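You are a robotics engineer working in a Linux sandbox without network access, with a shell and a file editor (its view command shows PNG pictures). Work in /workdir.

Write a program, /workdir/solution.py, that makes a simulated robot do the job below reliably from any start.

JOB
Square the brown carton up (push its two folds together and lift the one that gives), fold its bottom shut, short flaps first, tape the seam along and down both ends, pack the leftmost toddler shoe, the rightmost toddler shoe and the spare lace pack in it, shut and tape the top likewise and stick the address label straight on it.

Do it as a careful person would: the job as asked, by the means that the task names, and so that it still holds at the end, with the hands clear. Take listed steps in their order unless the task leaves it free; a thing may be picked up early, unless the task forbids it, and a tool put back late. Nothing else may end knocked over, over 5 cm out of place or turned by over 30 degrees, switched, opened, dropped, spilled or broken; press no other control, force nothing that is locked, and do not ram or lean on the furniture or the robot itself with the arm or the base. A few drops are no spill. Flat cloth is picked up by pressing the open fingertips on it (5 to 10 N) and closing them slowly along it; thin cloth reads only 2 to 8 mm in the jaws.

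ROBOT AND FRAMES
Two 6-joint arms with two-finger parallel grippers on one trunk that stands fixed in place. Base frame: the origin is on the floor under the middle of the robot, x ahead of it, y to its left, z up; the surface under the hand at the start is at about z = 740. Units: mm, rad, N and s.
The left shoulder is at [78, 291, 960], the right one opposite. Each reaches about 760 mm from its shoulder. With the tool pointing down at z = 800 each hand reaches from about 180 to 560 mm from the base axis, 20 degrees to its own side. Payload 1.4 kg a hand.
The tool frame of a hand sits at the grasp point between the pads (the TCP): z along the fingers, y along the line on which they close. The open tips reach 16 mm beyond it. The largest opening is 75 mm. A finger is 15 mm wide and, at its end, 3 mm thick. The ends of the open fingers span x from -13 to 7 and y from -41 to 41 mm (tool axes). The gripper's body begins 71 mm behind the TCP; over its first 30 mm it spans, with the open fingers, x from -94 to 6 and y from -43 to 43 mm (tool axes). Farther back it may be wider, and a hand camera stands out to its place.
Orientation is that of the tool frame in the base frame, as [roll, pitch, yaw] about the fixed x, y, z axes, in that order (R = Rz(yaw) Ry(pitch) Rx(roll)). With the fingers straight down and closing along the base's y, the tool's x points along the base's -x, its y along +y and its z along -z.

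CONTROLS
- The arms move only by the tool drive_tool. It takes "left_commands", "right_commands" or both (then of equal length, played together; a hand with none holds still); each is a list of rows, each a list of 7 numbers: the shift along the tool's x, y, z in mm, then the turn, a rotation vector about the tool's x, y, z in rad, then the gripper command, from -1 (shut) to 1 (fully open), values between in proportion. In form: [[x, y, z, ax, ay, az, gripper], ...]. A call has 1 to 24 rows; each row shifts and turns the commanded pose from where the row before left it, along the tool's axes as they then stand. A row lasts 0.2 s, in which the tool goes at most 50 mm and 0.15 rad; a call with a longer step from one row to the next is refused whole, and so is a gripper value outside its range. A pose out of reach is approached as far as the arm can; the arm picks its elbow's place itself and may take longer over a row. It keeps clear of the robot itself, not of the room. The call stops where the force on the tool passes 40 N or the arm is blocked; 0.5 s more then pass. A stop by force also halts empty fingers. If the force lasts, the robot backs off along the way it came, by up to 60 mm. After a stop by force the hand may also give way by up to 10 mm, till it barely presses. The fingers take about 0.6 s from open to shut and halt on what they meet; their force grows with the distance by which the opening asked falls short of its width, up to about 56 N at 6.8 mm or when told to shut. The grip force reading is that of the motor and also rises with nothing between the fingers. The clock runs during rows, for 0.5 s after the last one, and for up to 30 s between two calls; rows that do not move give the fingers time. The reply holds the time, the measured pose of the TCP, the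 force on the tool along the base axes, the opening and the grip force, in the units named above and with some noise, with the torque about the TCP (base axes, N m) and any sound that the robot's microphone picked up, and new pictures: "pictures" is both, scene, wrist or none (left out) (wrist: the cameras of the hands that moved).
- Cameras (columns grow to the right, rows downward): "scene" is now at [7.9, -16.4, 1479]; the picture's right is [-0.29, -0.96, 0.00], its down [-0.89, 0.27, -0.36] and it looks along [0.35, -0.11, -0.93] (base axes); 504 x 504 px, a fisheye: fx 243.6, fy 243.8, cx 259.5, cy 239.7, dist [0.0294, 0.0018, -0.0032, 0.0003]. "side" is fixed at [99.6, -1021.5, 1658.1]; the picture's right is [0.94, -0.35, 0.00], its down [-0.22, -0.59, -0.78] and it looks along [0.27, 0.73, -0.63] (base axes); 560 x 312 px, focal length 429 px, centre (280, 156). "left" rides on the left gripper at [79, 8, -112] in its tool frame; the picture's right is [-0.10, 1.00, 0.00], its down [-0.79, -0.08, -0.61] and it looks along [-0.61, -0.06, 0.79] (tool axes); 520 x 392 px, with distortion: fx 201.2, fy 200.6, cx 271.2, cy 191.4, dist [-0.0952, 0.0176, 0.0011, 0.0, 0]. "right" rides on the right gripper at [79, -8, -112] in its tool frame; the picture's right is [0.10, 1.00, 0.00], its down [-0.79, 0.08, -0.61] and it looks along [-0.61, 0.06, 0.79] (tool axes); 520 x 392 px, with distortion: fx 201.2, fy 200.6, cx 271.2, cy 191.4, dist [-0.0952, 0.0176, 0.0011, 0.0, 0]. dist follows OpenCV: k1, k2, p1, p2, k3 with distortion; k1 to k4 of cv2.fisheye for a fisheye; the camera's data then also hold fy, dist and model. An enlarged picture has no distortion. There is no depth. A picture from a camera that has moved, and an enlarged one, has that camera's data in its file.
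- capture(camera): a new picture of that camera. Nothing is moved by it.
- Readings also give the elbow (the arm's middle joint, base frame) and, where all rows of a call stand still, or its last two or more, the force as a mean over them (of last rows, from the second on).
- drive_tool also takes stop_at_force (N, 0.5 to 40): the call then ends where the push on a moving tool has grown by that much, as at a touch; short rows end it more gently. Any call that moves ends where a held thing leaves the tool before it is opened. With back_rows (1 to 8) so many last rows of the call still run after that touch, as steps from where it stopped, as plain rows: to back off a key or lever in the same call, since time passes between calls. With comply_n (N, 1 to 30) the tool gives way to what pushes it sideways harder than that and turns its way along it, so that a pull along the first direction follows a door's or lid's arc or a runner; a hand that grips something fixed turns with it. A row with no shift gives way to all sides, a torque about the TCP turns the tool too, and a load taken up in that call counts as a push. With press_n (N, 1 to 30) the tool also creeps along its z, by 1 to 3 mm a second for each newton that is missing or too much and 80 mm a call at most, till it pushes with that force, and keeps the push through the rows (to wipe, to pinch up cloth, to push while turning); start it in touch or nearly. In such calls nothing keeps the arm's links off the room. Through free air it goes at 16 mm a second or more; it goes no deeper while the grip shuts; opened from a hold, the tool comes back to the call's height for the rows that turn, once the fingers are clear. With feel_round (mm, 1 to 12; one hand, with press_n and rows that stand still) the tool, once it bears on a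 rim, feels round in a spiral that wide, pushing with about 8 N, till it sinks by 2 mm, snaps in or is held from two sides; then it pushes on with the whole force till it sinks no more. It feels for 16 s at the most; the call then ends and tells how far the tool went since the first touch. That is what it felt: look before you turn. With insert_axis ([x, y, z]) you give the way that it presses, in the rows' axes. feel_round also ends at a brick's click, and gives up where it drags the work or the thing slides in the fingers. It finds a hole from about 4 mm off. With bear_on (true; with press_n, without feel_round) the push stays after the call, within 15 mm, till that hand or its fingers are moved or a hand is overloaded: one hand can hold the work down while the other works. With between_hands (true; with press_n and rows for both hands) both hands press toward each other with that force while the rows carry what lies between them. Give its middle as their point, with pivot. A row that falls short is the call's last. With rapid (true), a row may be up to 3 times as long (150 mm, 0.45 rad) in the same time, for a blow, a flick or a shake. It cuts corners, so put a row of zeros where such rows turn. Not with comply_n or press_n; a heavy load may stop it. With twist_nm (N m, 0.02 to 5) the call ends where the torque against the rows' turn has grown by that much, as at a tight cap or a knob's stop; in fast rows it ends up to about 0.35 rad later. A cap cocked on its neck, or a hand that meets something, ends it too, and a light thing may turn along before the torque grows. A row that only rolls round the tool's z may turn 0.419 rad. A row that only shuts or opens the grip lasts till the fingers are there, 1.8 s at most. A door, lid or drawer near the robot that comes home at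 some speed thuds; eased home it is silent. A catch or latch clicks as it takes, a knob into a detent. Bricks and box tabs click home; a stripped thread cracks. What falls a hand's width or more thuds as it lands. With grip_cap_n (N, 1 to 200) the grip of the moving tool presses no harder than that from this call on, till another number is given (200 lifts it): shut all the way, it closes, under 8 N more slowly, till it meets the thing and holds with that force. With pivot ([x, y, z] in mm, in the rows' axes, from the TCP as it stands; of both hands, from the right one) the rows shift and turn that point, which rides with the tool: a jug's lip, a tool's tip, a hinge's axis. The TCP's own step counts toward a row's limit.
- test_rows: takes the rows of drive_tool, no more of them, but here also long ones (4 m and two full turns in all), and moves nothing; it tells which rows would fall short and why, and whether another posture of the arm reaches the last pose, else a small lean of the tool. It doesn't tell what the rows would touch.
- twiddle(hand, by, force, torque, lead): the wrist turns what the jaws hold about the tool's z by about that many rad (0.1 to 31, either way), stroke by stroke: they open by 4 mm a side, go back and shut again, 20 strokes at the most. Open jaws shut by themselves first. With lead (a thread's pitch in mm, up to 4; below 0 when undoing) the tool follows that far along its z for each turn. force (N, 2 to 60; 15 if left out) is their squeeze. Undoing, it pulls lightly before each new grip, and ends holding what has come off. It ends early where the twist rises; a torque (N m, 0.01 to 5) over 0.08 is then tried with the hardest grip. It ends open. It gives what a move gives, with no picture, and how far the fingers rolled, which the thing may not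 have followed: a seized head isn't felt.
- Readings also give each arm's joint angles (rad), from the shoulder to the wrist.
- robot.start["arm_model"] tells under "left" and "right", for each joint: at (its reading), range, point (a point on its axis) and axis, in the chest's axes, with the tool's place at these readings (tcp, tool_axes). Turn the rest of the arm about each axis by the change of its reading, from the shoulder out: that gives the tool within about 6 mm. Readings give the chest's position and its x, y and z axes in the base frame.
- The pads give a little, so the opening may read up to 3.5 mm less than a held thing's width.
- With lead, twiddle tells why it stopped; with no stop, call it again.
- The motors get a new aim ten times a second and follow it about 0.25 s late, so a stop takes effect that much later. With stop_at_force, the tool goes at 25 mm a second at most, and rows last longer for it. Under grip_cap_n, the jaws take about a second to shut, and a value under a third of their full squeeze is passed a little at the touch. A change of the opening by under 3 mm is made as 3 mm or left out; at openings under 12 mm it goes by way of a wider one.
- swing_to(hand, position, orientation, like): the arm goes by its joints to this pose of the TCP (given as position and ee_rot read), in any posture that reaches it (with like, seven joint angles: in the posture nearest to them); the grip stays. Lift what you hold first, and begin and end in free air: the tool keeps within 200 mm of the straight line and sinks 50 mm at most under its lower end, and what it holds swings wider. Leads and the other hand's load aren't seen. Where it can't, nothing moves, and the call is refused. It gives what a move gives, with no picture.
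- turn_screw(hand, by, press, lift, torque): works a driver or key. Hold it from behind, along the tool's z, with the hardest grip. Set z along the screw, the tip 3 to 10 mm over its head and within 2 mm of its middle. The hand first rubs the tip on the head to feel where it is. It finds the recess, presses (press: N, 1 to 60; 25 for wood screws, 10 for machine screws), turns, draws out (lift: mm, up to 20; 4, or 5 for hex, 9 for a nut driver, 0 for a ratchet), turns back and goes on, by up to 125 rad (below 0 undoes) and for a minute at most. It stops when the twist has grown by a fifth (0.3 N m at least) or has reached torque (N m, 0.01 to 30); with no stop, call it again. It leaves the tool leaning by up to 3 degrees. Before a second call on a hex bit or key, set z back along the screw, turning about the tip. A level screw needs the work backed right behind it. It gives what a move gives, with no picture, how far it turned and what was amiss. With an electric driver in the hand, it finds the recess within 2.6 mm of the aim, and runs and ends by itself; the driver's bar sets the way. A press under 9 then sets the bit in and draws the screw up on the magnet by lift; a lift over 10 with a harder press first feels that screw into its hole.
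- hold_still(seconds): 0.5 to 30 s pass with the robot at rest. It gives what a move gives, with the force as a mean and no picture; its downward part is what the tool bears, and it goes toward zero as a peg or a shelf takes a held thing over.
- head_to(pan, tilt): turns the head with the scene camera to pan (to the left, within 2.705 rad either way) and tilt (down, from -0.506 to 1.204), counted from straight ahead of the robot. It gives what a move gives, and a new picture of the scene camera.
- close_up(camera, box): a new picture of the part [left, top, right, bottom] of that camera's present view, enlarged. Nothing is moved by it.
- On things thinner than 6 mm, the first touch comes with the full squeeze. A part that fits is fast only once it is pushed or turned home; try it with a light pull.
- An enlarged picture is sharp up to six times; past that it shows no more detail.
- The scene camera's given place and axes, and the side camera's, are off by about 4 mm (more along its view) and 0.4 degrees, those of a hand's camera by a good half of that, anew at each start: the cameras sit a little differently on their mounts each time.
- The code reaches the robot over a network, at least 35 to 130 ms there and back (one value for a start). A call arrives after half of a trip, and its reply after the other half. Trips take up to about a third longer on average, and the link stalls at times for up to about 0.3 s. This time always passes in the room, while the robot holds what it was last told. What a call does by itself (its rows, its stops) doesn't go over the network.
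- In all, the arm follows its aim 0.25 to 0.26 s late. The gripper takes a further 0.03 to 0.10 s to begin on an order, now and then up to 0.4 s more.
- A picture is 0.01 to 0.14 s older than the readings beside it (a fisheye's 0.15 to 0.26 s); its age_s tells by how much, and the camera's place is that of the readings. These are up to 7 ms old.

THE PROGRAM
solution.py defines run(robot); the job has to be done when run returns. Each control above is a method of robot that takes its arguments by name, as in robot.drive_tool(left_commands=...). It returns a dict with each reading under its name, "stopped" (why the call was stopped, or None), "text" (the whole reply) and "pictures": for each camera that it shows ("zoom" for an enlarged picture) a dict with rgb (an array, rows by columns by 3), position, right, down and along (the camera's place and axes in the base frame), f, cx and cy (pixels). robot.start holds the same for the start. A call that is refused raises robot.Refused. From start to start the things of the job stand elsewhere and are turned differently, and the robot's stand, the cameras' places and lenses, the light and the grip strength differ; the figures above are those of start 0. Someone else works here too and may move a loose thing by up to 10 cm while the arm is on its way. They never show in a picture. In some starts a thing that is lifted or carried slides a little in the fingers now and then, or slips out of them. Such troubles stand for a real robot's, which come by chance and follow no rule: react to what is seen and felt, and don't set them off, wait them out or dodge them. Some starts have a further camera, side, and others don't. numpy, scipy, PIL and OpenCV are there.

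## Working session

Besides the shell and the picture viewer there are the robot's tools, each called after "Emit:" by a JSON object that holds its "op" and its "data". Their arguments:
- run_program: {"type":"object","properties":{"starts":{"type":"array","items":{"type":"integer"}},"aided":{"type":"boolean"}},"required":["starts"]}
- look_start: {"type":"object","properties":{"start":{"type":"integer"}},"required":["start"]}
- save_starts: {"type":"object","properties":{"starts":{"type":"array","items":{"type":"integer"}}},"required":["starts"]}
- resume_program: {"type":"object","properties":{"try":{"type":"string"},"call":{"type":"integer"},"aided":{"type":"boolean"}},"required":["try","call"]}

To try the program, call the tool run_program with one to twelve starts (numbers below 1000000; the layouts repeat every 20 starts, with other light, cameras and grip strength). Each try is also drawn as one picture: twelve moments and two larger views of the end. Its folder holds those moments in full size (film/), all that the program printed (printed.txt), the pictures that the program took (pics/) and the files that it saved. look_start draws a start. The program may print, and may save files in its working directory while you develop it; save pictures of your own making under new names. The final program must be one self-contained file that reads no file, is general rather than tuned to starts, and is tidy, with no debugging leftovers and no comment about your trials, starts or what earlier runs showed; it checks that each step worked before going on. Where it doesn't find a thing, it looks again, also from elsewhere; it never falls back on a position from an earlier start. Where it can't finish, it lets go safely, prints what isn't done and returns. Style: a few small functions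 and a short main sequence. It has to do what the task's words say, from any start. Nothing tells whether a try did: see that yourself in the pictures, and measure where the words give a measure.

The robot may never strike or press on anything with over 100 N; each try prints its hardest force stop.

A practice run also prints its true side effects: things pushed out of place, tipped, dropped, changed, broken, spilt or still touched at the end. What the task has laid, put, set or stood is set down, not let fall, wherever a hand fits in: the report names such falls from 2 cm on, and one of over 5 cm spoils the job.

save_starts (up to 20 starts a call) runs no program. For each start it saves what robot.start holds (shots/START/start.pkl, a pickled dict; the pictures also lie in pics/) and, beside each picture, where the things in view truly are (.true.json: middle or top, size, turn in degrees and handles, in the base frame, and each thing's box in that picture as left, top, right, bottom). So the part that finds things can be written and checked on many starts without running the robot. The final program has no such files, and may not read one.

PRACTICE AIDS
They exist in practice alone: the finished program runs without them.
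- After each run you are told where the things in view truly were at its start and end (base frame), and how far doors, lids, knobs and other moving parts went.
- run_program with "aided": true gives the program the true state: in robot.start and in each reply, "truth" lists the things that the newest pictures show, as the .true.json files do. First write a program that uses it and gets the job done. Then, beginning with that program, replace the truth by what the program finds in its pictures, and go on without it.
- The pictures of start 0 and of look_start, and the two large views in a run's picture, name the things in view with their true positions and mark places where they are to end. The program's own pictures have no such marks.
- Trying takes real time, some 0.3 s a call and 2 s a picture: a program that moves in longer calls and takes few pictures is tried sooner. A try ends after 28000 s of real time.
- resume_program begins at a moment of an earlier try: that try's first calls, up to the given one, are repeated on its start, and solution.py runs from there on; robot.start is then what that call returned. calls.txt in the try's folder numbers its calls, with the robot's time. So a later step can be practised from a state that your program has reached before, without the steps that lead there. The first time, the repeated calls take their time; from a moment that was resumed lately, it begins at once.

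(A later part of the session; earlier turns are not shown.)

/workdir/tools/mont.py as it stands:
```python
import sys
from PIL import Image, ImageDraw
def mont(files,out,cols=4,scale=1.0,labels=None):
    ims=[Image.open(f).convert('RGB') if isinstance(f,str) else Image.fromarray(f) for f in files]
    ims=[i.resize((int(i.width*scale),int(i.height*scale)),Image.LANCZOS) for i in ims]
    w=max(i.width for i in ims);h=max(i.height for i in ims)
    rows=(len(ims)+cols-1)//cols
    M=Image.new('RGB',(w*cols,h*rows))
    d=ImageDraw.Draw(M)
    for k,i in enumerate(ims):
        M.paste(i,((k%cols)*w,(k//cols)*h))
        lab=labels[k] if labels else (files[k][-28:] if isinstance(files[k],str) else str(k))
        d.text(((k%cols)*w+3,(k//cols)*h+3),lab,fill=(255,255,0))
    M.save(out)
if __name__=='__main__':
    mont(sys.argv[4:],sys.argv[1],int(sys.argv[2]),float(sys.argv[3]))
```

```bash
cd /workdir; cat sol/d_box.py
```

```text
# ---------------------------------------------------------------- turning the carton
# A carton's frame is at the middle of its walls, with x along the seam toward the right hand.

OPEN, AJAR, SHUT = (0, 0, 0, 0), (90, 90, 45, 45), (90, 90, 90, 90)       # the upper flaps' angles
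STATIONS = [(430, -180, -48), (445, -140, -45), (410, -210, -51), (455, -105, -41), (390, -235, -55),
            (375, -255, -58), (415, -150, -48), (425, -85, -44)]      # where both arms reach all round the carton, best first
LOW_STATIONS = [(460, -190, -56), (425, -200, -64), (400, -240, -66), (495, -115, -52), (400, -165, -72),
                (365, -265, -72), (520, -100, -41)]   # where a level hand at the top flaps clears the robot


def station(eyes, z, spots=STATIONS):
    """Where the carton has room to be folded and taped."""
    def room(spot):
        lane = patch(-200, 240 if z == ON_BOTTOM else 215, -40, 40)
        return min(eyes.room(spot.at(patch(-124, 124, -89, 89))) - 25, eyes.room(spot.at(lane)), 25)
    return max((Frame(x, y, z, deg) for x, y, deg in spots), key=room)


def packing_spot(eyes):
    def room(spot):
        corners = spot.at(patch(-124, 124, -89, 89))
        return min(eyes.room(corners), corners[:, 0].min() - 140, 65)
    return max((station(eyes, ON_FLAPS).moved(-70, -aside, ON_BOTTOM - ON_FLAPS) for aside in (0, 15, 30, 45, 60)), key=room)


def turn_on_end(arms, eyes):
    """Lift the carton between two finger pads near its upper left edge, so that it swings a quarter turn."""
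    box, spot = eyes.carton(SHUT), station(eyes, ON_END).moved(22, -5, 0)
    start, end = box.moved(-98, 0, 20), spot.moved(20, 0, 96)
    turns = {"left": spin(Y, -60) @ tool(slant(-Y, 54), -X), "right": tool(slant(Y, 52), -X)}

    def axle(part, height=None, push=7.5, gap=0):
        frame = start.toward(end, part)
        up = TABLE + height - frame.origin[2] if height else 0
        return {hand: frame.goal(vec(0, k * (88 + gap), up), turns[hand], 75, push * vec(0, -k, 0.08), vec(-3, 37.5 * k, 16))
                for hand, k in SIDE.items()}
    arms.travel(axle(0, 280, 0, 40))
    arms.settle(axle(0, None, 0, 20))
    arms.move(axle(0, None, 0), axle(0), speed=6, wait=2)
    spy("turn")
    arms.move(axle(0.2, 205), axle(0.3, 245), axle(0.5, 284), speed=8, wait=6)
    spy("turn")
    arms.move(axle(0.6, 258), axle(1), speed=6, wait=2)
    spy("turn")
    arms.move(axle(1, None, 0), axle(1, None, 0, 10), axle(1, 245, 0, 25), speed=8)
    arms.move(axle(1, 290, 0, 40))
    rest_hands(arms)
    eyes.box = spot
    eyes.carton(OPEN)
    if eyes.tape_on(patch(-120, -60, -8, 8, 124)) > 0.5:
        eyes.box = station(eyes, ON_FLAPS)
        raise Trouble("the carton hasn't swung round")


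def turn_on_bottom(arms, eyes):
    """Take the carton by its uppermost flap, turn its opening up and set it down where it is to be packed."""
    box, spot = eyes.carton(), packing_spot(eyes)

    def hold(frame, tipped, up, back=0, jaw=0):
        tip, turn = spin(Y, tipped - 90), tool(slant(Y, 48), -Y)
        height = TABLE + TOP * sin(tipped) + 124 * cos(tipped) + up
        return {"right": Frame(*frame.origin[:2], height, frame.deg).goal(
            tip @ (on_flap(X, 0, 64, off=1.75)[0] - turn[:, 2] * back), tip @ turn, jaw, NIL, NIL)}
    arms.travel(hold(box, 0, 45, 75, 66))
    arms.settle(hold(box, 0, 0, 65, 66))
    arms.move(hold(box, 0, 0, 0, 66), speed=8, trim=3)
    if not 1.2 < arms.grip("right", 0) < 9:
        raise Trouble("the right hand missed the flap")
    spy("turn")
    arms.right.load = NIL, 0.7
    arms.move(*[hold(box.toward(spot, tipped / 90), tipped, 14) for tipped in range(0, 91, 15)], speed=14)
    arms.right.load = NIL, 0
    arms.move(hold(spot, 90, -4), speed=6, wait=1)
    spy("turn")
    arms.grip("right", 50)
    arms.move(hold(spot, 90, 70, jaw=50), speed=15)
    rest_hands(arms)
    eyes.box = spot
    eyes.carton()


def stand_up(arms, eyes):
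    """Take the lying carton by its upper bottom flap, turn its bottom up and stand it on its station."""
    tube, spot = eyes.carton(), station(eyes, ON_FLAPS)

    def hold(frame, tipped, flare, up, back=0, jaw=0):
        tip, inward = spin(X, -tipped), vec(0, cos(flare), -sin(flare))
        fingers = inward * cos(54) + X * sin(54)
        height = TABLE + 136 * sin(tipped) + 88 * cos(tipped) + up
        return {"left": Frame(*frame.origin[:2], height, frame.deg).goal(
            tip @ (vec(-48, -113, 86) - fingers * back), tip @ tool(fingers, inward), jaw, NIL, NIL)}
    arms.travel(hold(tube, 0, 35, 55, 70, 62))
    arms.settle(hold(tube, 0, 35, -18, 70, 62))
    arms.move(hold(tube, 0, 35, 2, -3, 62), speed=8, trim=3)
    arms.move(hold(tube, 0, 35, 14), speed=8, wait=3)
    if not 1.2 < arms.left.opening < 9:
        raise Trouble("the left hand missed the flap")
    arms.left.load = NIL, 1.1
    clear = tube.moved(0, 25, 0)
    arms.move(*[hold(clear, tipped, 8, 22) for tipped in (18, 30)], speed=15)
    arms.move(*[hold(clear.toward(spot, part), tipped, 8, 22)
                for tipped, part in ((45, 0), (60, 0.1), (75, 0.3), (90, 0.6), (90, 1))], speed=15)
    arms.left.load = NIL, 0
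    arms.move(hold(spot, 90, 6, -6), speed=6, wait=1)
    arms.grip("left", 62)
    arms.move(hold(spot, 90, 6, 100, jaw=62), speed=15)
    rest_hands(arms)
    eyes.box = spot
    eyes.carton()


# ---------------------------------------------------------------- flaps

TO_SQUARE, PAST_SQUARE = [-24, 0, 16, 35, 55, 75, 90], [108, 126, 144, 158]


def aslant(along, across, camera):
    """A tool that points down, by so many degrees along the seam and across it."""
    return tool(vec(sin(along) / cos(along), sin(across) / cos(across), -1), heading(camera))


def creasing(deg):
    return np.interp(deg, [0, 14, 160], [0, 4.6, 6])


# A folder tells for each angle of a short flap: the hand, the flap's side, the tool's axes, the place along
# the flap and the force.

def left_folder(deg):
    return "left", -X, aslant(np.interp(deg, [0, 90, 130, 158], [42, 40, 28, 15]), 0, 180), 0, creasing(deg)


def right_folder(deg):
    knots = [5, -12, -20, -8], [28, 24, 22, 12], [-75, -62, -52, -55]
    return "right", X, aslant(*[np.interp(deg, [0, 90, 130, 158], k) for k in knots]), 0, creasing(deg)


def keeper(deg):
    return "right", X, aslant(4, 0, -147), -42, max(0, deg - 45) / 10


def folding(arms, box, folders, deg, push=1, up=0):
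    """A hand that folds nothing holds the carton where it is, against the other's push."""
    step = {}
    for hand, side, turn, along, force in (folder(deg) for folder in folders):
        point, normal = on_flap(side, deg, 66, along, 6.5)
        step[hand] = box.goal(point + up * Z, turn, 0, -normal * push * force)
        against = -(step[hand].push + push * arms[hand].trim) * [1, 1, 0]
    return {hand: step.get(hand) or arms[hand].goal._replace(push=against) for hand in SIDE}


def fold(arms, box, folders, stops):
    arms.travel(folding(arms, box, folders, stops[0] - 4, 0, 60))
    arms.settle(folding(arms, box, folders, stops[0], 0), within=4)
    for last, deg in zip(stops, stops[1:]):
        arms.move(*[folding(arms, box, folders, d) for d in ((last + deg) / 2, deg)], speed=10, trim=6, wait=8 * (deg > 155))
        for _ in range(3):
            if deg < 60 and max(np.linalg.norm(arms[hand].miss()) for hand in SIDE) > 7:
                arms.move(folding(arms, box, folders, deg), speed=10, trim=6)
    spy("box")


def let_spring(arms, box, folders, deg):
    steps = [folding(arms, box, folders, d, 0) for d in range(deg - 20, 20, -20)]
    arms.move(*steps, folding(arms, box, folders, 30, 0, 55), speed=15)


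def wall_stop(box, gap=0, up=0):
    """The left hand's open fingertips against the left wall."""
    return {"left": box.goal(vec(-127 - gap, 0, 25 + up), aslant(42, 0, 180), 66)}


def pinch(box, up=-6, jaw=None, push=NIL):
    """The right hand at the right flap."""
    turn = tool(slant(Y, 35), -Y)
    return {"right": box.goal(on_flap(X, 0, 72, off=1.75)[0] - turn[:, 2] * up, turn, jaw, push, NIL)}


def lead(arms, box, spot):
    """Take the open carton by its right flap and slide it to a spot."""
    arms.travel(pinch(box, 80, 60))
    arms.settle(pinch(box, 50))
    arms.move(pinch(box), speed=12, wait=1, trim=3)
    if not 1.2 < arms.grip("right", 0) < 9:
        raise Trouble("the right hand missed the flap")
    arms.move(*[pinch(box.toward(spot, part)) for part in np.linspace(0.2, 1, 5)], speed=10, wait=1)


def let_go_of_flap(arms, box):
    arms.grip("right", 50)
    arms.move(pinch(box, 70), speed=15)


def wedge_square(arms, box, spot):
    """With the right flap held, draw the walls square and fold the left flap in, where it keeps them so."""
    def wedge(frame, deg, force, up=0):
        point, normal = on_flap(-X, deg, 70, -25, 3.5)
        return {"left": frame.goal(point + up * Z, tool(slant(X, 24), Y), 40, -normal * force, vec(-3, -20, 16)),
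                **pinch(spot, push=normal * force * [1, 1, 0])}
    arms.travel(wedge(box, -15, 0, 70))
    arms.settle({"left": wedge(box, -15, 0, 35)["left"]})
    arms.move(wedge(box, -15, 0), wedge(box, 0, 0), wedge(box, 10, 2), wedge(spot, 14, 2), wedge(spot, 30, 3),
              wedge(spot, 52, 4), speed=8)
    arms.move(wedge(spot, 30, 0), wedge(spot, 10, 0), wedge(spot, 10, 0, 50), speed=15)


def fold_left_flap(arms, eyes):
    spot = station(eyes, eyes.box.origin[2])
    lead(arms, eyes.carton(), spot)
    eyes.box = spot
    if spot.origin[2] == ON_FLAPS:
        wedge_square(arms, eyes.carton(), spot)
    box = eyes.carton()
    fold(arms, box, [left_folder], TO_SQUARE + PAST_SQUARE)
    let_spring(arms, box, [left_folder], 158)
    let_go_of_flap(arms, box)


def fold_right_flap(arms, eyes):
    box = eyes.carton((90, 0, 0, 0))
    arms.travel(wall_stop(box, 35, 135))
    arms.settle(wall_stop(box, 25))
    arms.move(wall_stop(box), speed=8)
    fold(arms, box, [right_folder], TO_SQUARE + [96])
    let_spring(arms, box, [right_folder], 96)
    arms.move(wall_stop(box, 30), wall_stop(box, 35, 135))
    if box.origin[2] == ON_FLAPS:
        fold(arms, box, [left_folder, right_folder], [35, 65, 90] + PAST_SQUARE)
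        let_spring(arms, box, [left_folder, right_folder], 158)
    eyes.flaps = (90, 70, 0, 0)


def flap_end(box, side, deg, back=0, jaw=None, press=0):
    """The level left hand at the left end of a long flap."""
    point, hinge = (on_flap(side, deg, out, 0, 1.75)[0] for out in (67, 0))
    turn = tool(X + 0.18 * unit(hinge - point) - 0.1 * Z * (box.origin[2] < 850), hinge - point)
    return {"left": box.goal(point - 104 * X - back * turn[:, 2], turn, jaw, -press * Z, NIL)}


def steer(arms, eyes, side, deg, spots):
    """Take a long flap by its end and slide the carton to its station. Tell where that is by the hand's readings."""
    held, spot = eyes.carton(), station(eyes, eyes.box.origin[2], spots)
    arms.travel(flap_end(held.moved(0, 0, 45), side, deg, 70, 56))
    arms.settle(flap_end(held, side, deg, 55))
    arms.move(flap_end(held, side, deg), speed=10, wait=1, trim=3)
    if not 1.2 < arms.grip("left", 0) < 9:
        raise Trouble("the left hand missed the flap")
    for _ in range(3):
        box, last = eyes.carton(), held
        if box.apart(spot) < 12:
            break
        held = Frame(*spot.at(box.local(held.origin)), held.deg + spot.deg - box.deg)
        arms.move(*[flap_end(last.toward(held, part), side, deg) for part in (0.3, 0.7, 1)], speed=10, wait=1)
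    return held


def let_go_of_end(arms, held, side, deg):
    arms.grip("left", 36)
    arms.move(flap_end(held, side, deg, 55), flap_end(held.moved(0, 0, 45), side, deg, 70), speed=15)


def roll_flap(arms, eyes, side, keep=False):
    """The light carton would tip under a push, so the hand turns the flap while it bears down.
    With keep, the right flap is held down meanwhile: over the goods it can't be bent far enough to stay so."""
    rest_hands(arms)
    held = steer(arms, eyes, side, 0, LOW_STATIONS if eyes.box.origin[2] == ON_BOTTOM else STATIONS)
    if keep:
        fold(arms, eyes.box, [keeper], TO_SQUARE[3:] + [97])
    arms.move(*[flap_end(held, side, deg, press=6) for deg in (0, 15, 30, 45, 60, 75, 89)], speed=8, wait=12)
    spy("box")
    if keep:
        arms.shift(right=130 * Z)
    arms.move(flap_end(held, side, 65, press=4), flap_end(held, side, 46), speed=10)
    let_go_of_end(arms, held, side, 46)
    eyes.flaps = AJAR if side[1] < 0 else (90, 90, 45, 0)


def straddle(box, up, press=0):
    """The left hand's open fingertips on both long flaps."""
    return {"left": box.goal(vec(-65, 0, TOP + up), tool(slant(X, 28 + up / 8), -X), 72, -press * Z, vec(4, 0, 16))}


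def hold_shut(arms, eyes):
    box = eyes.carton()
    arms.move(straddle(box, 95), speed=40)
    arms.settle(straddle(box, 76))
    box = eyes.carton_from("left")
    arms.settle(straddle(box, 68))
    for up, press in ((45, 2), (30, 8), (12, 14), (0, 18), (0, 20)):
        arms.move(straddle(box, up, press), speed=6, trim=5)
    if eyes.carton(SHUT).flaps[2:].min() < 75 or abs(arms.left.miss()[2]) > 15:
        raise Trouble("the long flaps aren't held shut")


def spy(tag):
    pass


def log(*words):
    print(*words, file=open("log.txt", "a"))
```

```bash
cd /workdir; cat sol/e_tape.py sol/f_pack.py sol/g_label.py
```

```text
# ---------------------------------------------------------------- taping
# The gun's frame is at its middle as it lies on its side, with x from the handle to the roller.

ROLLER, HANDLE, GUN_WEIGHT = vec(141, -50, 0), vec(-50, -17.5, -4), (vec(25, 0, 0), 4.6)
GUN_GRASP = tool(slant(X, 5), X)
LANE = np.r_[grid(range(-116, 117, 3), [-6, 6], [TOP + 1]), grid([-124], [-6, 6], range(14, 42, 3))]


def in_hand(point):
    return (point - HANDLE) @ GUN_GRASP


def at_gun(gun, up, jaw=None):
    return {"right": gun.goal(HANDLE + (29 + up) * Z, GUN_GRASP, jaw, NIL, NIL)}


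def come_over(arms, eyes, hand, kind, above):
    """Bring a hand over the place where a thing was last seen, and follow it up with the hand's camera."""
    places = eyes.places[kind.name]
    arms.travel(above(places[0], 150))
    for _ in range(4):
        last = places[0]
        arms.settle(above(last, 0), within=4)
        found = locate(eyes.peek(hand, last.origin), kind, last.origin, 140, len(places))
        if not found:
            arms.move(above(last, 150))
            rest_hands(arms)
            look_for(arms, eyes, kind, len(places))
            break
        places[0] = min(found, key=last.apart)
        if last.apart(places[0]) < 45:
            return places[0]
    raise Trouble(f"the {kind.name} isn't where it was")


def take_gun(arms, eyes):
    gun = come_over(arms, eyes, "right", GUN, lambda gun, up: at_gun(gun, 70 + 0.7 * up, 60))
    arms.settle(at_gun(gun, 0), speed=10)
    if not 16 < arms.grip("right", 0) < 28:
        raise Trouble("the right hand missed the tape gun")
    arms.right.load = in_hand(GUN_WEIGHT[0]), GUN_WEIGHT[1]
    arms.move(at_gun(gun, 10), at_gun(gun, 230), speed=14)
    return gun


def put_gun_back(arms, gun):
    arms.travel(at_gun(gun, 230), 25)
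    arms.settle(at_gun(gun, 30), speed=15)
    arms.move(at_gun(gun, 2), speed=6, trim=2)
    arms.right.load = NIL, 0
    arms.move(at_gun(gun, 0), speed=5, wait=1)
    arms.grip("right", 55)
    arms.move(at_gun(gun, 50), at_gun(gun, 170), speed=20)


class Roller:
    """Guides the gun's roller in the carton's frame: by place along a face, by force into it."""

    def __init__(self, arms, box):
        self.arms, self.box, self.at = arms, box, in_hand(ROLLER)
        self.x, self.z, self.force = 0, 0, NIL

    def goal(self, x, z, pitch, push=NIL, y=0):
        nose = vec(cos(pitch), 0, -sin(pitch))
        return {"right": self.box.goal(vec(x, y, z), np.c_[nose, np.cross(-Y, nose), -Y] @ GUN_GRASP, 0, push, self.at)}

    def hover(self, x):
        self.arms.travel(self.goal(x, TABLE + 250 - self.box.origin[2], 90), 25)

    def go(self, x, z, pitch, push_x=None, push_z=None, speed=6):
        """Where no push is given, the force that the last step lacked is added."""
        push = vec(self.force[0] if push_x is None else push_x, self.force[1], self.force[2] if push_z is None else push_z)
        self.arms.move(self.goal(x, z, pitch, push), speed=speed)
        self.force = push + self.arms.right.strain() @ self.box.turn
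        self.x, y, self.z = self.box.local(self.arms.right.place(self.at))
        log("  %d %d %d > %d %d %d F" % (x, z, pitch, self.x, y, self.z), *self.force.round(1), self.arms.heard.split("\n")[0], truly(self))

    def correct(self, x, z):
        """Take the roller to be at (x, z), as felt from the carton's faces."""
        self.at = self.at + self.box.turn @ vec(x - self.x, 0, z - self.z) @ self.arms.right.turn
        self.x, self.z = x, z

    def align(self, eyes):
        """See how far to the side the roller truly is."""
        arm, across = self.arms.right, self.box.turn[:, 1]
        off = (eyes.roller() - arm.place(self.at)) @ across
        self.at = self.at + off * across @ arm.turn


def side_hold(box, up, press=0, pull=0):
    """The left fingertip on the back flap, out of the gun's way."""
    return {"left": box.goal(vec(-75, 64, TOP + 3 + up), aslant(36, -46, -170), 0, -press * Z - pull * X)}


def tape_first_end(roller):
    """Press the tape on the right end wall, roll up it and over the edge."""
    roller.go(163, -12, 92, 0, 0, speed=15)
    roller.go(146, -12, 92, -1.5)
    for push in (-3, -5.5):
        roller.go(roller.x, -12, 92, push)
    wall = roller.x
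    for z in (4, 20, 32):
        roller.go(wall, z, 92, -5.5)
    for z in range(38, 100, 5):
        roller.go(wall, z, 92, -2.2)
        if roller.x < wall - 12:
            break
    else:
        raise Trouble("the roller doesn't come over the carton's edge")
    over = roller.z + 4
    for inside in (21, 30):
        roller.go(wall - inside, over, 92, 0, 0)
        roller.go(wall - inside, over - 4, 92, None, -1.5)
        roller.go(wall - inside, roller.z - 3, 92, None, -7)
        if roller.x < wall - 12:
            break
        roller.go(wall + 4, over + 6, 92, 0, 0)
    roller.go(wall - 40, roller.z, 92, None, -7)
    roller.correct(roller.x + 135 - wall, 65)


def roll_to(roller, x, press=8):
    roller.go(x, roller.z, np.interp(x, [-110, -20, 60, 100], [22, 60, 88, 92]), None, -press)


def tape_far_end(roller, eyes):
    """Roll on till the roller drops over the edge, then down the left end wall, and tip the blade into the tape."""
    top = roller.z
    for x in range(-104, -180, -7):
        roll_to(roller, x, 5.5)
        if roller.z < top - 10:
            break
    roller.go(roller.x - 10, top - 28, 18, 0, 0)
    roller.go(roller.x - 3, top - 36, 18)
    roller.go(roller.x, top - 36, 18, 2)
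    for down, pitch in ((36, 18), (50, 21), (64, 27), (78, 34)):
        roller.go(roller.x, top - down, pitch, 5.5)
        if roller.force[2] < -9:
            raise Trouble("the gun catches on the carton's edge")
    for pitch in range(40, 77, 5):
        roller.go(roller.x, top - down, pitch, 5, -2)
        if "snap" in roller.arms.heard:
            break
    roller.go(roller.x - 25, top - down, 38, 0, 0, speed=10)
    roller.arms.move(roller.goal(roller.x - 10, top + 25, 38, y=-35), speed=15)


def tape_seam(arms, eyes, box):
    roller = Roller(arms, box)
    roller.hover(125)
    roller.go(165, 95, 92, 0, 0, speed=15)
    roller.go(165, 20, 92, 0, 0, speed=15)
    roller.align(eyes)
    tape_first_end(roller)
    for x in (80, 60):
        roll_to(roller, x)
    arms.move(straddle(box, 35), speed=10)
    arms.move(side_hold(box, 35))
    arms.settle(side_hold(box, 10))
    arms.move(side_hold(box, 0), side_hold(box, 0, 9), side_hold(box, 0, 17, 1.5), speed=6, trim=3)
    for x in range(45, -91, -15):
        roll_to(roller, x)
    tape_far_end(roller, eyes)
    roller.hover(100)
    arms.move(side_hold(box, 0), side_hold(box, 60), speed=15)


def tape(arms, eyes):
    rest_hands(arms)
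    if eyes.carton(AJAR).apart(station(eyes, eyes.box.origin[2])) > 25:
        let_go_of_end(arms, steer(arms, eyes, Y, 47, STATIONS), Y, 47)
    gun = take_gun(arms, eyes)
    hold_shut(arms, eyes)
    tape_seam(arms, eyes, eyes.box)
    put_gun_back(arms, gun)
    rest_hands(arms)
    eyes.carton(SHUT)
    eyes.tape_on(LANE)


# ---------------------------------------------------------------- packing

Grasp = namedtuple("Grasp", "top height squeeze tilts")
GRASPS = {SHOE.name: Grasp(63, 30, 25, (28, 36, 44)), PACK.name: Grasp(28, 23, 16, (40, 44, 25, 10))}
FLOOR = -46.5


def at_thing(thing, kind, tilt, up=0, jaw=None):
    return {"left": thing.goal(Z * (GRASPS[kind.name].height + up), aslant(tilt, 0, 180), jaw, NIL, NIL)}


def take(arms, eyes, kind, tilt):
    """Lift the leftmost thing of a kind."""
    thing = come_over(arms, eyes, "left", kind, lambda thing, up: at_thing(thing.moved(-tilt, 0, 0), kind, tilt, 72 + up, 75))
    arms.move(at_thing(thing, kind, tilt), speed=10, trim=2)
    if not 35 < arms.grip("left", 0, GRASPS[kind.name].squeeze) < 58:
        raise Trouble(f"the left hand missed the {kind.name}")
    arms.left.load = NIL, 0.8
    arms.move(at_thing(thing, kind, tilt, 70), speed=15)
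    arms.shift(25, left=145 * Z + 70 * unit((SHOULDER["left"] - thing.origin) * [1, 1, 0]))


def pack(arms, eyes, kind, x, y, up=0):
    """Lower a thing through the middle of the opening, then aside and against the right wall."""
    box = eyes.carton()
    places = eyes.places[kind.name][0], box.moved(x, y, FLOOR + up), box.moved(x, 0, FLOOR + 150)
    tilt = min(GRASPS[kind.name].tilts, key=lambda t: max(3, *[lean("left", at_thing(p, kind, t)["left"]) for p in places]))
    take(arms, eyes, kind, tilt)

    def at(x, y, up):
        return at_thing(box.moved(x, y, FLOOR), kind, tilt, up)
    arms.travel(at(25, 0, 205), 30)
    arms.settle(at(25, 0, 200))
    arms.move(at(25, 0, 165), at(x, 0, 150), at(x, 0, 74), at(x + 6, y, 72), speed=10, trim=2)
    arms.move(at(x + 6, y, up - 3), speed=8, wait=1, trim=2)
    arms.left.load = NIL, 0
    arms.grip("left", arms.left.opening + 14)
    eyes.places[kind.name].pop(0)
    eyes.chart()
    arms.move(at(x, y, 60), at(x, 0, 85), at(x, 0, 200), speed=15)
    rest_hands(arms)
    spy("packed")


# ---------------------------------------------------------------- the label
# The label's frame is at its middle, with x from its free end toward the feeder.

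Hold = namedtuple("Hold", "hand skew pitch")
HOLDS = [Hold(hand, skew, pitch) for hand, skews in (("left", (0, -15, 15, 30)), ("right", (15, 30, 45)))
         for pitch in (15, 24, 34) for skew in skews]


def at_label(label, hold, x, up, jaw=None, push=0):
    turn = spin(Y, hold.pitch) @ tool(heading(hold.skew), heading(hold.skew - 90))
    return {hold.hand: label.goal(vec(x, 0, up), turn, jaw, push * X, vec(-3, 0, 16))}


def label_hold(box, label):
    """The first way to take the label that is within reach and clear of the carton."""
    def fault(hold):
        goals = [at_label(label, hold, x, 0)[hold.hand] for x in (-25, -90)]
        worst = max(lean(hold.hand, goal) for goal in goals)
        for goal in goals:
            corners = goal.point + (np.r_[HAND_CORNERS, [-WRIST_TO_TCP]] - goal.at) @ goal.turn.T
            worst += max(0, 45 - (abs(box.local(corners)) - [124, 89, TOP]).max(1).min()) / 2
        return max(worst, 4)
    return min(HOLDS, key=fault)


def take_label(arms, eyes, box):
    """Feel for the feeder with the lower finger, pinch the label's free end and draw it off."""
    label = look_for(arms, eyes, LABEL).moved(0, 0, 78)
    hold = label_hold(box, label)
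    print("  ", hold)
    arms.travel(at_label(label, hold, -110, 120, 46))
    arms.settle(at_label(label, hold, -85, 0))
    spy(hold.hand)
    arms.move(at_label(label, hold, -45, 0), speed=8, trim=3)
    arms.move(at_label(label, hold, -20, 0, push=0.5), speed=5, wait=1, trim=1e-3)
    x = label.local(arms[hold.hand].place(vec(-3, 0, 16)))[0] - 2 - 23 * sin(hold.pitch)
    print("   touch", arms[hold.hand].miss() @ label.turn)
    spy(hold.hand)
    arms.settle(at_label(label, hold, x, 0), speed=5)
    arms.grip(hold.hand, 0)
    arms.move(*[at_label(label, hold, x - back, up) for back, up in ((15, 5), (40, 14), (90, 45), (110, 130))], speed=8)
    return hold


def presser(top, hand, x, up, press=0):
    """A fingertip on top of the carton."""
    y, turn = (0, aslant(-12, 18, -120)) if hand == "right" else (56, aslant(42, -52, 140))
    return {hand: top.goal(vec(x, y, 3 + up), turn, 0, -press * Z)}


def stick_label(arms, eyes):
    """Let the hanging end touch down, lay the rest after it, and hold it down while the finger comes off."""
    box = eyes.carton(SHUT)
    hold = take_label(arms, eyes, box)._replace(pitch=38)
    top, other = box.moved(0, -25, TOP), "right" if hold.hand == "left" else "left"
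    arms.travel(at_label(top, hold, 0, 135), 20)
    arms.settle(at_label(top, hold, 0, 105), speed=10)
    spy(hold.hand)
    spy("label")
    arms.move(*[at_label(top, hold, x, up) for x, up in ((0, 70), (-10, 50), (-18, 30), (-24, 14))], speed=6)
    spy("label")
    arms.travel(presser(top, other, 45, 110))
    arms.settle(presser(top, other, 38, 30))
    arms.move(presser(top, other, 38, 0), presser(top, other, 38, 0, 8), speed=6)
    arms.move(at_label(top, hold, -26, 20, 14), speed=4, wait=2)
    arms.move(at_label(top, hold, -45, 20), at_label(top, hold, -90, 28), speed=5)
    spy("label")
    arms.move(at_label(top.moved(0, 50 * SIDE[hold.hand], 0), hold, -100, 70))
    arms.move(presser(top, other, 38, 0), presser(top, other, 38, 25), speed=8)
    rest_hands(arms)
    spy("label")


def smooth_label(arms, eyes):
    found = eyes.find(STUCK, eyes.box.origin, 90)
    if not found:
        raise Trouble("the label isn't on the carton")
    arms.travel(presser(found[0], "right", 40, 2 * TOP + 60))
    for y in (0, -22, 22):
        strip = found[0].moved(0, y, 2 * TOP)
        arms.move(*[presser(strip, "right", *step) for step in ((38, 20), (38, 0, 4), (-42, 0, 4), (-42, 20))], speed=10)
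    rest_hands(arms)
    spy("label")
```

```bash
cd /workdir; nproc; ls runs/096_start23 runs/096_start23/film; cat runs/096_start23/log.txt; cat tools/e; cat tools/pv.py; cat dev/mock.py
```

```text
2
runs/096_start23:
calls.txt
ck_19tape.pkl
ck_20stick_label.pkl
ck_21smooth_label.pkl
d_478_box.pkl
d_479_box.pkl
d_485_box.pkl
d_487_box.pkl
d_489_box.pkl
d_494_tapegun.pkl
d_498_box.pkl
d_502_near.pkl
d_510_box.pkl
d_515_roller.pkl
d_581_box.pkl
d_583_box.pkl
d_584_label.pkl
d_588_left.pkl
d_591_left.pkl
d_600_left.pkl
d_601_spy.pkl
d_603_spy.pkl
d_609_spy.pkl
d_614_spy.pkl
d_615_stucklabel.pkl
d_624_spy.pkl
d_625_spy.pkl
film
film.png
log.txt
pics
printed.txt
solution.py

runs/096_start23/film:
00_678s.png
01_716s.png
02_757s.png
03_797s.png
04_840s.png
05_884s.png
06_884s.png
07_931s.png
08_982s.png
09_1034s.png
10_1093s.png
11_1106s.png
  165 95 92 > 169 0 97 F -0.2 0.3 -0.5  
  165 20 92 > 168 1 23 F -0.0 0.6 -0.7  
  163 -12 92 > 166 2 -7 F -0.0 0.4 -0.7  
  146 -12 92 > 144 0 -14 F -1.5 -0.1 0.0  
  144 -12 92 > 142 0 -11 F -2.9 0.1 -0.3  
  142 -12 92 > 140 0 -11 F -5.4 0.1 -0.5  rip 
  140 4 92 > 140 0 1 F -5.6 -0.7 0.6  snap, rip 
  140 20 92 > 140 0 20 F -5.5 -0.3 0.2  rip 
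  140 32 92 > 140 0 31 F -5.5 -0.3 0.4  rip 
  140 38 92 > 143 0 36 F -2.5 -0.5 0.9  
  140 43 92 > 143 0 44 F -2.3 0.1 0.5  
  140 48 92 > 140 0 49 F -2.1 0.6 -0.1  
  140 53 92 > 136 0 53 F -1.9 0.5 -0.4  
  140 58 92 > 133 -1 57 F -1.7 0.7 -0.7  
  140 63 92 > 128 -1 59 F -1.5 0.3 -0.2  
  119 63 92 > 123 1 64 F -0.2 -0.3 0.3  
  119 59 92 > 119 0 59 F -0.2 -0.2 -1.5  
  119 56 92 > 119 0 57 F -0.1 0.3 -7.6  rip 
  100 57 92 > 110 1 58 F -0.7 -0.3 -6.4  rip 
  80 65 90 > 83 0 64 F -1.0 -0.3 -7.7  rip 
  60 64 88 > 60 0 64 F -1.0 0.0 -8.1  rip 
  45 64 82 > 42 0 64 F -0.8 0.5 -8.5  rip 
  30 64 77 > 29 0 63 F -0.9 0.3 -7.8  
  15 63 72 > 13 0 62 F -0.8 0.1 -7.8  rip 
  0 62 67 > 0 0 61 F -0.7 0.4 -8.2  rip 
  -15 61 61 > -14 0 61 F -1.2 -0.6 -7.1  
  -30 61 55 > -30 0 60 F -1.0 -0.3 -8.1  rip 
  -45 60 49 > -43 0 58 F -2.8 -3.0 -5.7  rip 
  -60 58 43 > -58 -2 57 F -2.4 -2.2 -8.4  
  -75 57 36 > -71 -3 56 F -2.8 -2.1 -7.8  rip 
  -90 56 30 > -87 -3 54 F -2.6 -1.4 -8.0  rip 
  -104 54 24 > -105 0 53 F -1.9 -0.6 -5.8  rip 
  -111 53 22 > -112 1 53 F -2.1 -1.1 -5.3  
  -118 53 22 > -120 1 53 F -1.6 -0.9 -5.6  
  -125 53 22 > -139 1 35 F 0.0 -0.2 -2.7  
  -149 26 18 > -146 0 27 F -0.7 -0.7 0.2  
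  -149 18 18 > -148 0 20 F -0.6 -0.5 -0.3  
  -148 18 18 > -134 -9 21 F -0.8 -1.3 0.3  
  -134 18 18 > -131 -8 21 F 8.5 2.6 -1.6  rip 
  -131 4 21 > -132 7 7 F 3.4 -0.5 -1.0  
  -132 -9 27 > -132 1 -3 F 6.6 0.6 -2.7  rip 
  -132 -23 34 > -133 0 -25 F 4.8 -0.4 -1.6  snap, rip 
  -133 -23 40 > -133 0 -24 F 4.1 -1.7 -0.9  
  -133 -23 45 > -133 -3 -28 F 4.7 -2.1 -0.8  
  -133 -23 50 > -134 -3 -26 F 6.5 0.5 -3.6  
  -134 -23 55 > -136 8 -14 F 5.3 0.7 -3.5  
  -136 -23 60 > -138 14 -7 F 4.8 -0.3 -3.2  
  -138 -23 65 > -142 17 -3 F 5.3 -0.2 -4.4  
  -142 -23 70 > -144 23 2 F 4.4 -3.2 -2.1  
  -144 -23 75 > -146 23 4 F 5.7 -0.3 -7.2  
  -171 -23 38 > -168 -2 -23 F -0.5 -0.4 0.3  
#!/bin/bash
cd /workdir; (echo "from ed import *"; cat) > /tmp/e.py; PYTHONPATH=tools:$PYTHONPATH python3 /tmp/e.py && python3 tools/lint.py
# pv.py [run-prefix|last] cols scale [slice a:b:c] [pattern]
import sys,glob,os
sys.path.insert(0,'/workdir/tools')
from mont import mont
if os.path.exists('/workdir/v/a.png'): os.remove('/workdir/v/a.png')
run=sys.argv[1]
d=sorted(glob.glob('/workdir/runs/*'))[-1] if run=='last' else sorted(glob.glob('/workdir/runs/'+run+'*'))[-1]
pat=sys.argv[5] if len(sys.argv)>5 else 'pics/*'
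fs=[f for f in sorted(glob.glob(d+'/'+pat+'.png')) if '/000_' not in f]
if len(sys.argv)>4:
    a=sys.argv[4]
    if ':' in a: fs=fs[slice(*[int(x) if x else None for x in a.split(':')])]
    else: fs=[fs[int(i)] for i in a.split(',')]
print(d,len(fs))
mont(fs,'/workdir/v/a.png',int(sys.argv[2]),float(sys.argv[3]),[os.path.basename(f)[:-4] for f in fs])

from PIL import Image
Image.open('/workdir/v/a.png').convert('RGB').point(lambda v:int(255*(v/255)**.65)).save('/workdir/v/a.png')
"ideal robot: records every Goal passed to Arm.aim and checks sphere clearances"
from harness import *
import col
NEED=np.full(64,30.); NEED[55:60]=(40,45,65,65,55)
class Refused(Exception): pass
class Mock:
    Refused=Refused
    def __init__(s):
        s.P={h:(vec(295,157*k,1000),HANGING.copy()) for h,k in SIDE.items()}; s.jaw={h:75. for h in SIDE}; s.n=0; s.rows=0; s.log=[]; s.start=s.reply()
    def reply(s):
        r=dict(time=0,text='',stopped=None,pictures={})
        for h,(p,R) in s.P.items(): r.update({h+'_position':p.tolist(),h+'_ee_rot':Rotation.from_matrix(R).as_euler('xyz').tolist(),h+'_grip_width':s.jaw[h],h+'_joint angles':[0]*7})
        return r
    def head_to(s,**k): return s.reply()
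    def drive_tool(s,pictures=None,**k):
        s.n+=1; C={h:k[h+'_commands'] for h in SIDE if h+'_commands' in k}; n=len(next(iter(C.values()))); s.rows+=n
        for i in range(n):
            for h,c in C.items():
                r=np.array(c[i]); p,R=s.P[h]; assert np.linalg.norm(r[:3])<=50 and np.linalg.norm(r[3:6])<=.15 and abs(r[6])<=1,r
                s.P[h]=(p+R@r[:3],R@Rotation.from_rotvec(r[3:6]).as_matrix()); s.jaw[h]=(r[6]+1)*37.5
            s.log.append((s.n,dict(s.P),dict(s.jaw)))
        return s.reply()
def balls(h,p,R,o):
    B=col.balls(o); P=p+B[:,:3]@R.T; J=forward(h,inverse(h,p,R))[2]; t=np.linspace(0,1,6)[:,None]
    return np.r_[P,J[1]+(J[2]-J[1])*t,J[2]+(J[3]-J[2])*t,[(J[3]+J[4])/2]],np.r_[B[:,3],[42]*6,[40]*6,35]
def stiff():
    "goals land exactly"
    S.STIFFNESS[:]=1e9; S.FRICTION[:]=0; Arm.learn=lambda *a,**k:None
def report(m,boxes=(),tag='',quiet=False):
    W={}
    def low(k,v,n):
        if v<W.get(k,(999,))[0]: W[k]=(v,n)
    for n,P,J in m.log:
        B={h:balls(h,*P[h],J[h]) for h in SIDE}; L=B['left']
        low('hands',col.apart((L[0],L[1]+NEED[-len(L[1]):]),B['right']),n)
        for h in SIDE:
            q=inverse(h,*P[h]); low('q'+h[0],100*min((q-LOW).min(),(HIGH-q).min()),n)
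            low('mast',col.apart(B[h],col.MAST)-35,n); low('plate',col.gap((B[h][0][:-13],B[h][1][:-13]),col.PLATE),n)
            for name,p,sz in boxes: low(name,col.gap(B[h],(vec(*p[:2],740+sz[2]/2),spin(Z,p[2]),np.array(sz)/2)),n)
    if not quiet: print(tag,' '.join('%s %d@%d'%(k,*v) for k,v in W.items() if v[0]<25),'| calls',m.n,'rows',m.rows)
    m.log=[]; return W
def gunballs(p,R):
    G=R@GUN_GRASP.T; return col.gun_spheres(p+R@in_hand(ROLLER),G)
def wedge(Sp,p):
    "gap to the leaning leaflet"
    L=Frame(*p[:2],740,p[2]).local(Sp[0]); n=unit(vec(0,-265,150)); d=np.maximum.reduce([(L-vec(0,-96,0))@n,abs(L[:,0])-210,L[:,2]-265]); return (d-Sp[1]).min()
def report(m,boxes=(),tag='',gun=False,box=None,lim=20):
    W={}
    def low(k,v,n):
        if v<W.get(k,(999,))[0]: W[k]=(v,n-m.log[0][0])
    for n,P,J in m.log:
        B={h:balls(h,*P[h],J[h]) for h in SIDE}; L=B['left']
        low('hands',col.apart((L[0],L[1]+NEED[-len(L[1]):]),B['right']),n)
        for h in SIDE: q=inverse(h,*P[h]); low('q'+h[0],100*min((q-LOW).min(),(HIGH-q).min())+13.5,n)
        if gun: B['gun']=gunballs(*P['right']); low('gun-left',col.apart(L,B['gun']),n); low('gun-table',(B['gun'][0][:,2]-B['gun'][1]).min()-740,n)
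        for h,Sp in B.items():
            low('mast',col.apart(Sp,col.MAST)-35,n); low('plate',col.gap(Sp if h=='gun' else (Sp[0][:-13],Sp[1][:-13]),col.PLATE),n)
            for name,p,sz in boxes: low(h[0]+'-'+name,wedge(Sp,p) if name=='leaflet' else col.gap(Sp,(vec(*p[:2],740+sz[2]/2),spin(Z,p[2]),np.array(sz)/2)),n)
    print(tag,' '.join('%s %d@%d'%(k,*v) for k,v in W.items() if v[0]<lim))
    m.log=[]; return W
```

View /workdir/runs/096_start23/film.png

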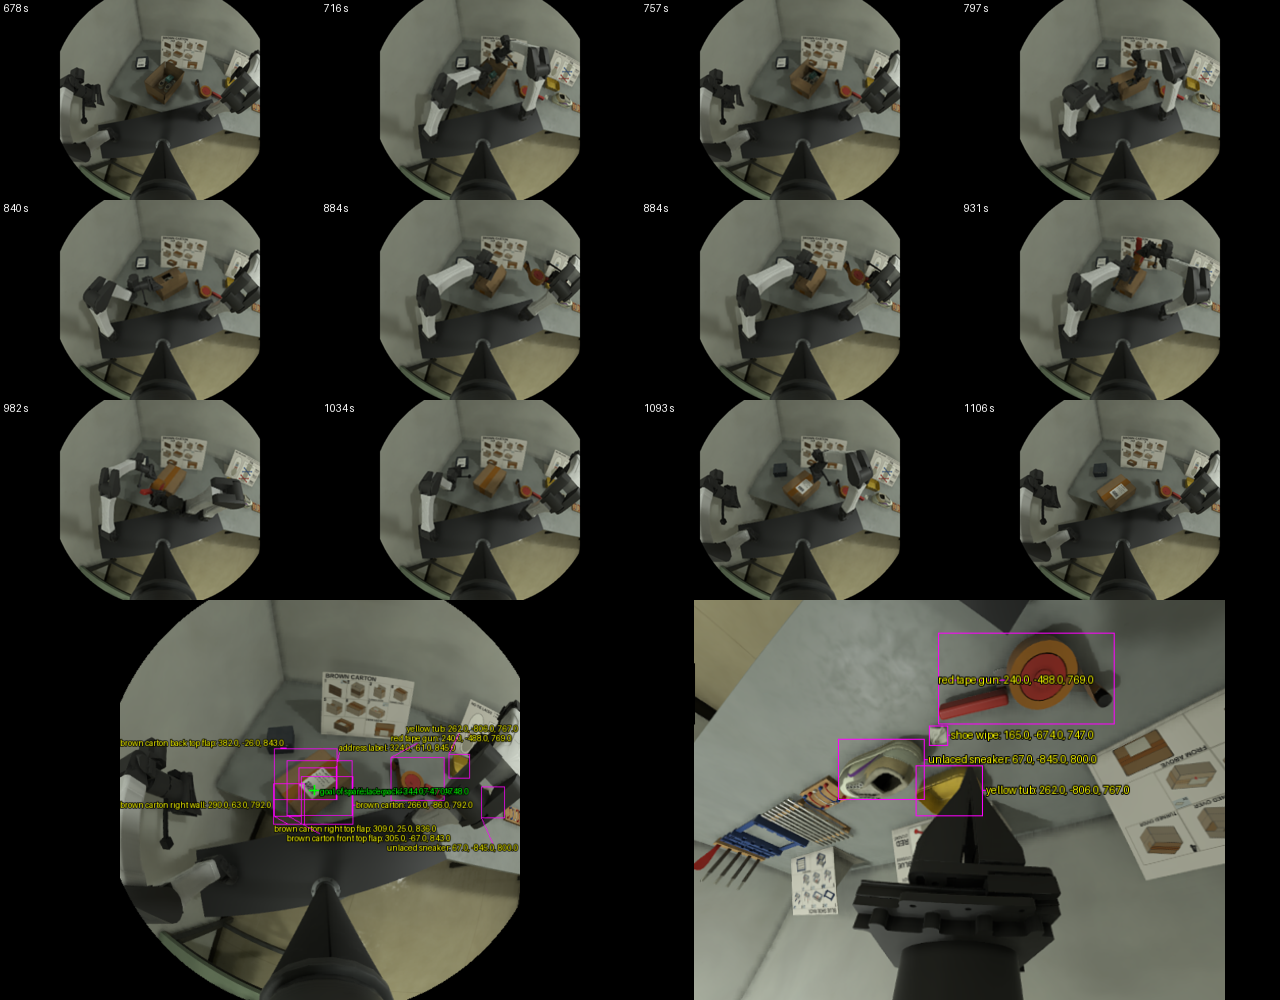

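```bash
cd /workdir; cat runs/096_start23/printed.txt; for r in 093_start22 093_start23 093_start41; do echo $r; grep -n snap runs/$r/log.txt; head -9 runs/$r/log.txt | tail -6; done
```

```text
resumed 095_start23/ck_18roll_flap.pkl
   box (400,-168,792,-71) th89 ft45 lt88
   box (400,-166,794,-73) th89 bb90 bt47 fb90 ft45 lb90 lt88 rb90 rt95 ERR [-3.  1.] -2
   box (412,-198,795,-51) th90 bb90 bt45 fb90 ft45 lb90 lt88 rb90 rt95
   box (430,-184,795,-48) th89 bb90 bt45 fb90 ft45 lb90 lt88 rb90 rt95
   r tape gun err [ -0. -10.  -1.] 
   box (430,-183,792,-48) th89 bb90 bt44 fb90 ft45 lt88 rb90 rt95
   near [10. -1. -2.] 0.87
   box (430,-183,792,-48) th89 bb90 bt90 fb90 ft90 lb90 lt90 rb90 rt95 q1.00/0.79
   roller off -12 err -5 m0.71
   ! 520 heard: snap, rip
   ! 559 heard: snap, rip
   ! 569 heard: snap
   box (430,-184,792,-48) th90 ft90
   tape 1.0
== 19tape: call 582 t1024
   Hold(hand='left', skew=0, pitch=15)
   touch [-0.9 -1.  -1.8]
    label [(17, -22, 132, 1, 49, [882.0, 965.0])]
    label [(9, -23, 69, 1, 10, [845.0, 877.0])]
    label [(5, -24, 54, 1, 4, [845.0, 848.0])]
    label [(3, -24, 53, 1, 0, [845.0, 845.0])]
== 20stick_label: call 614 t1078
    label [(5, -24, 53, 1, 0, [845.0, 845.0])]
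== 21smooth_label: call 624 t1105
    > (343,-46,792,-64) th89 bt90 ft90 rb90 rt95
093_start22
50:  -156 -11 30 > -161 2 -14 F 0.0 0.5 0.9  snap 
  135 -12 92 > 134 0 -13 F -3.0 0.5 -0.8  
  134 -12 92 > 132 -1 -15 F -5.5 0.4 -0.1  
  132 4 92 > 132 0 3 F -5.5 0.6 0.1  rip 
  132 20 92 > 132 0 17 F -5.6 0.4 0.8  rip 
  132 32 92 > 132 0 32 F -5.5 0.2 0.6  rip 
  132 38 92 > 135 0 40 F -2.3 0.3 0.1  
093_start23
  142 -12 92 > 140 0 -12 F -2.9 -0.1 0.1  
  140 -12 92 > 138 0 -13 F -5.4 -0.1 0.2  
  138 4 92 > 137 0 0 F -5.6 -0.7 1.1  rip 
  138 20 92 > 138 0 18 F -5.5 -0.7 1.4  rip 
  138 32 92 > 137 0 32 F -5.5 -0.5 1.3  
  138 38 92 > 140 0 38 F -2.4 -0.2 1.1  rip 
093_start41
  134 -12 92 > 132 -2 -14 F -3.0 -0.3 0.2  
  132 -12 92 > 129 -1 -13 F -5.4 0.0 0.4  
  129 4 92 > 129 0 2 F -5.5 -0.8 1.1  
  129 20 92 > 129 0 19 F -5.5 -1.3 1.4  rip 
  129 32 92 > 129 0 32 F -5.5 -1.4 1.4  
  129 38 92 > 132 0 40 F -2.4 -0.5 0.5  
```

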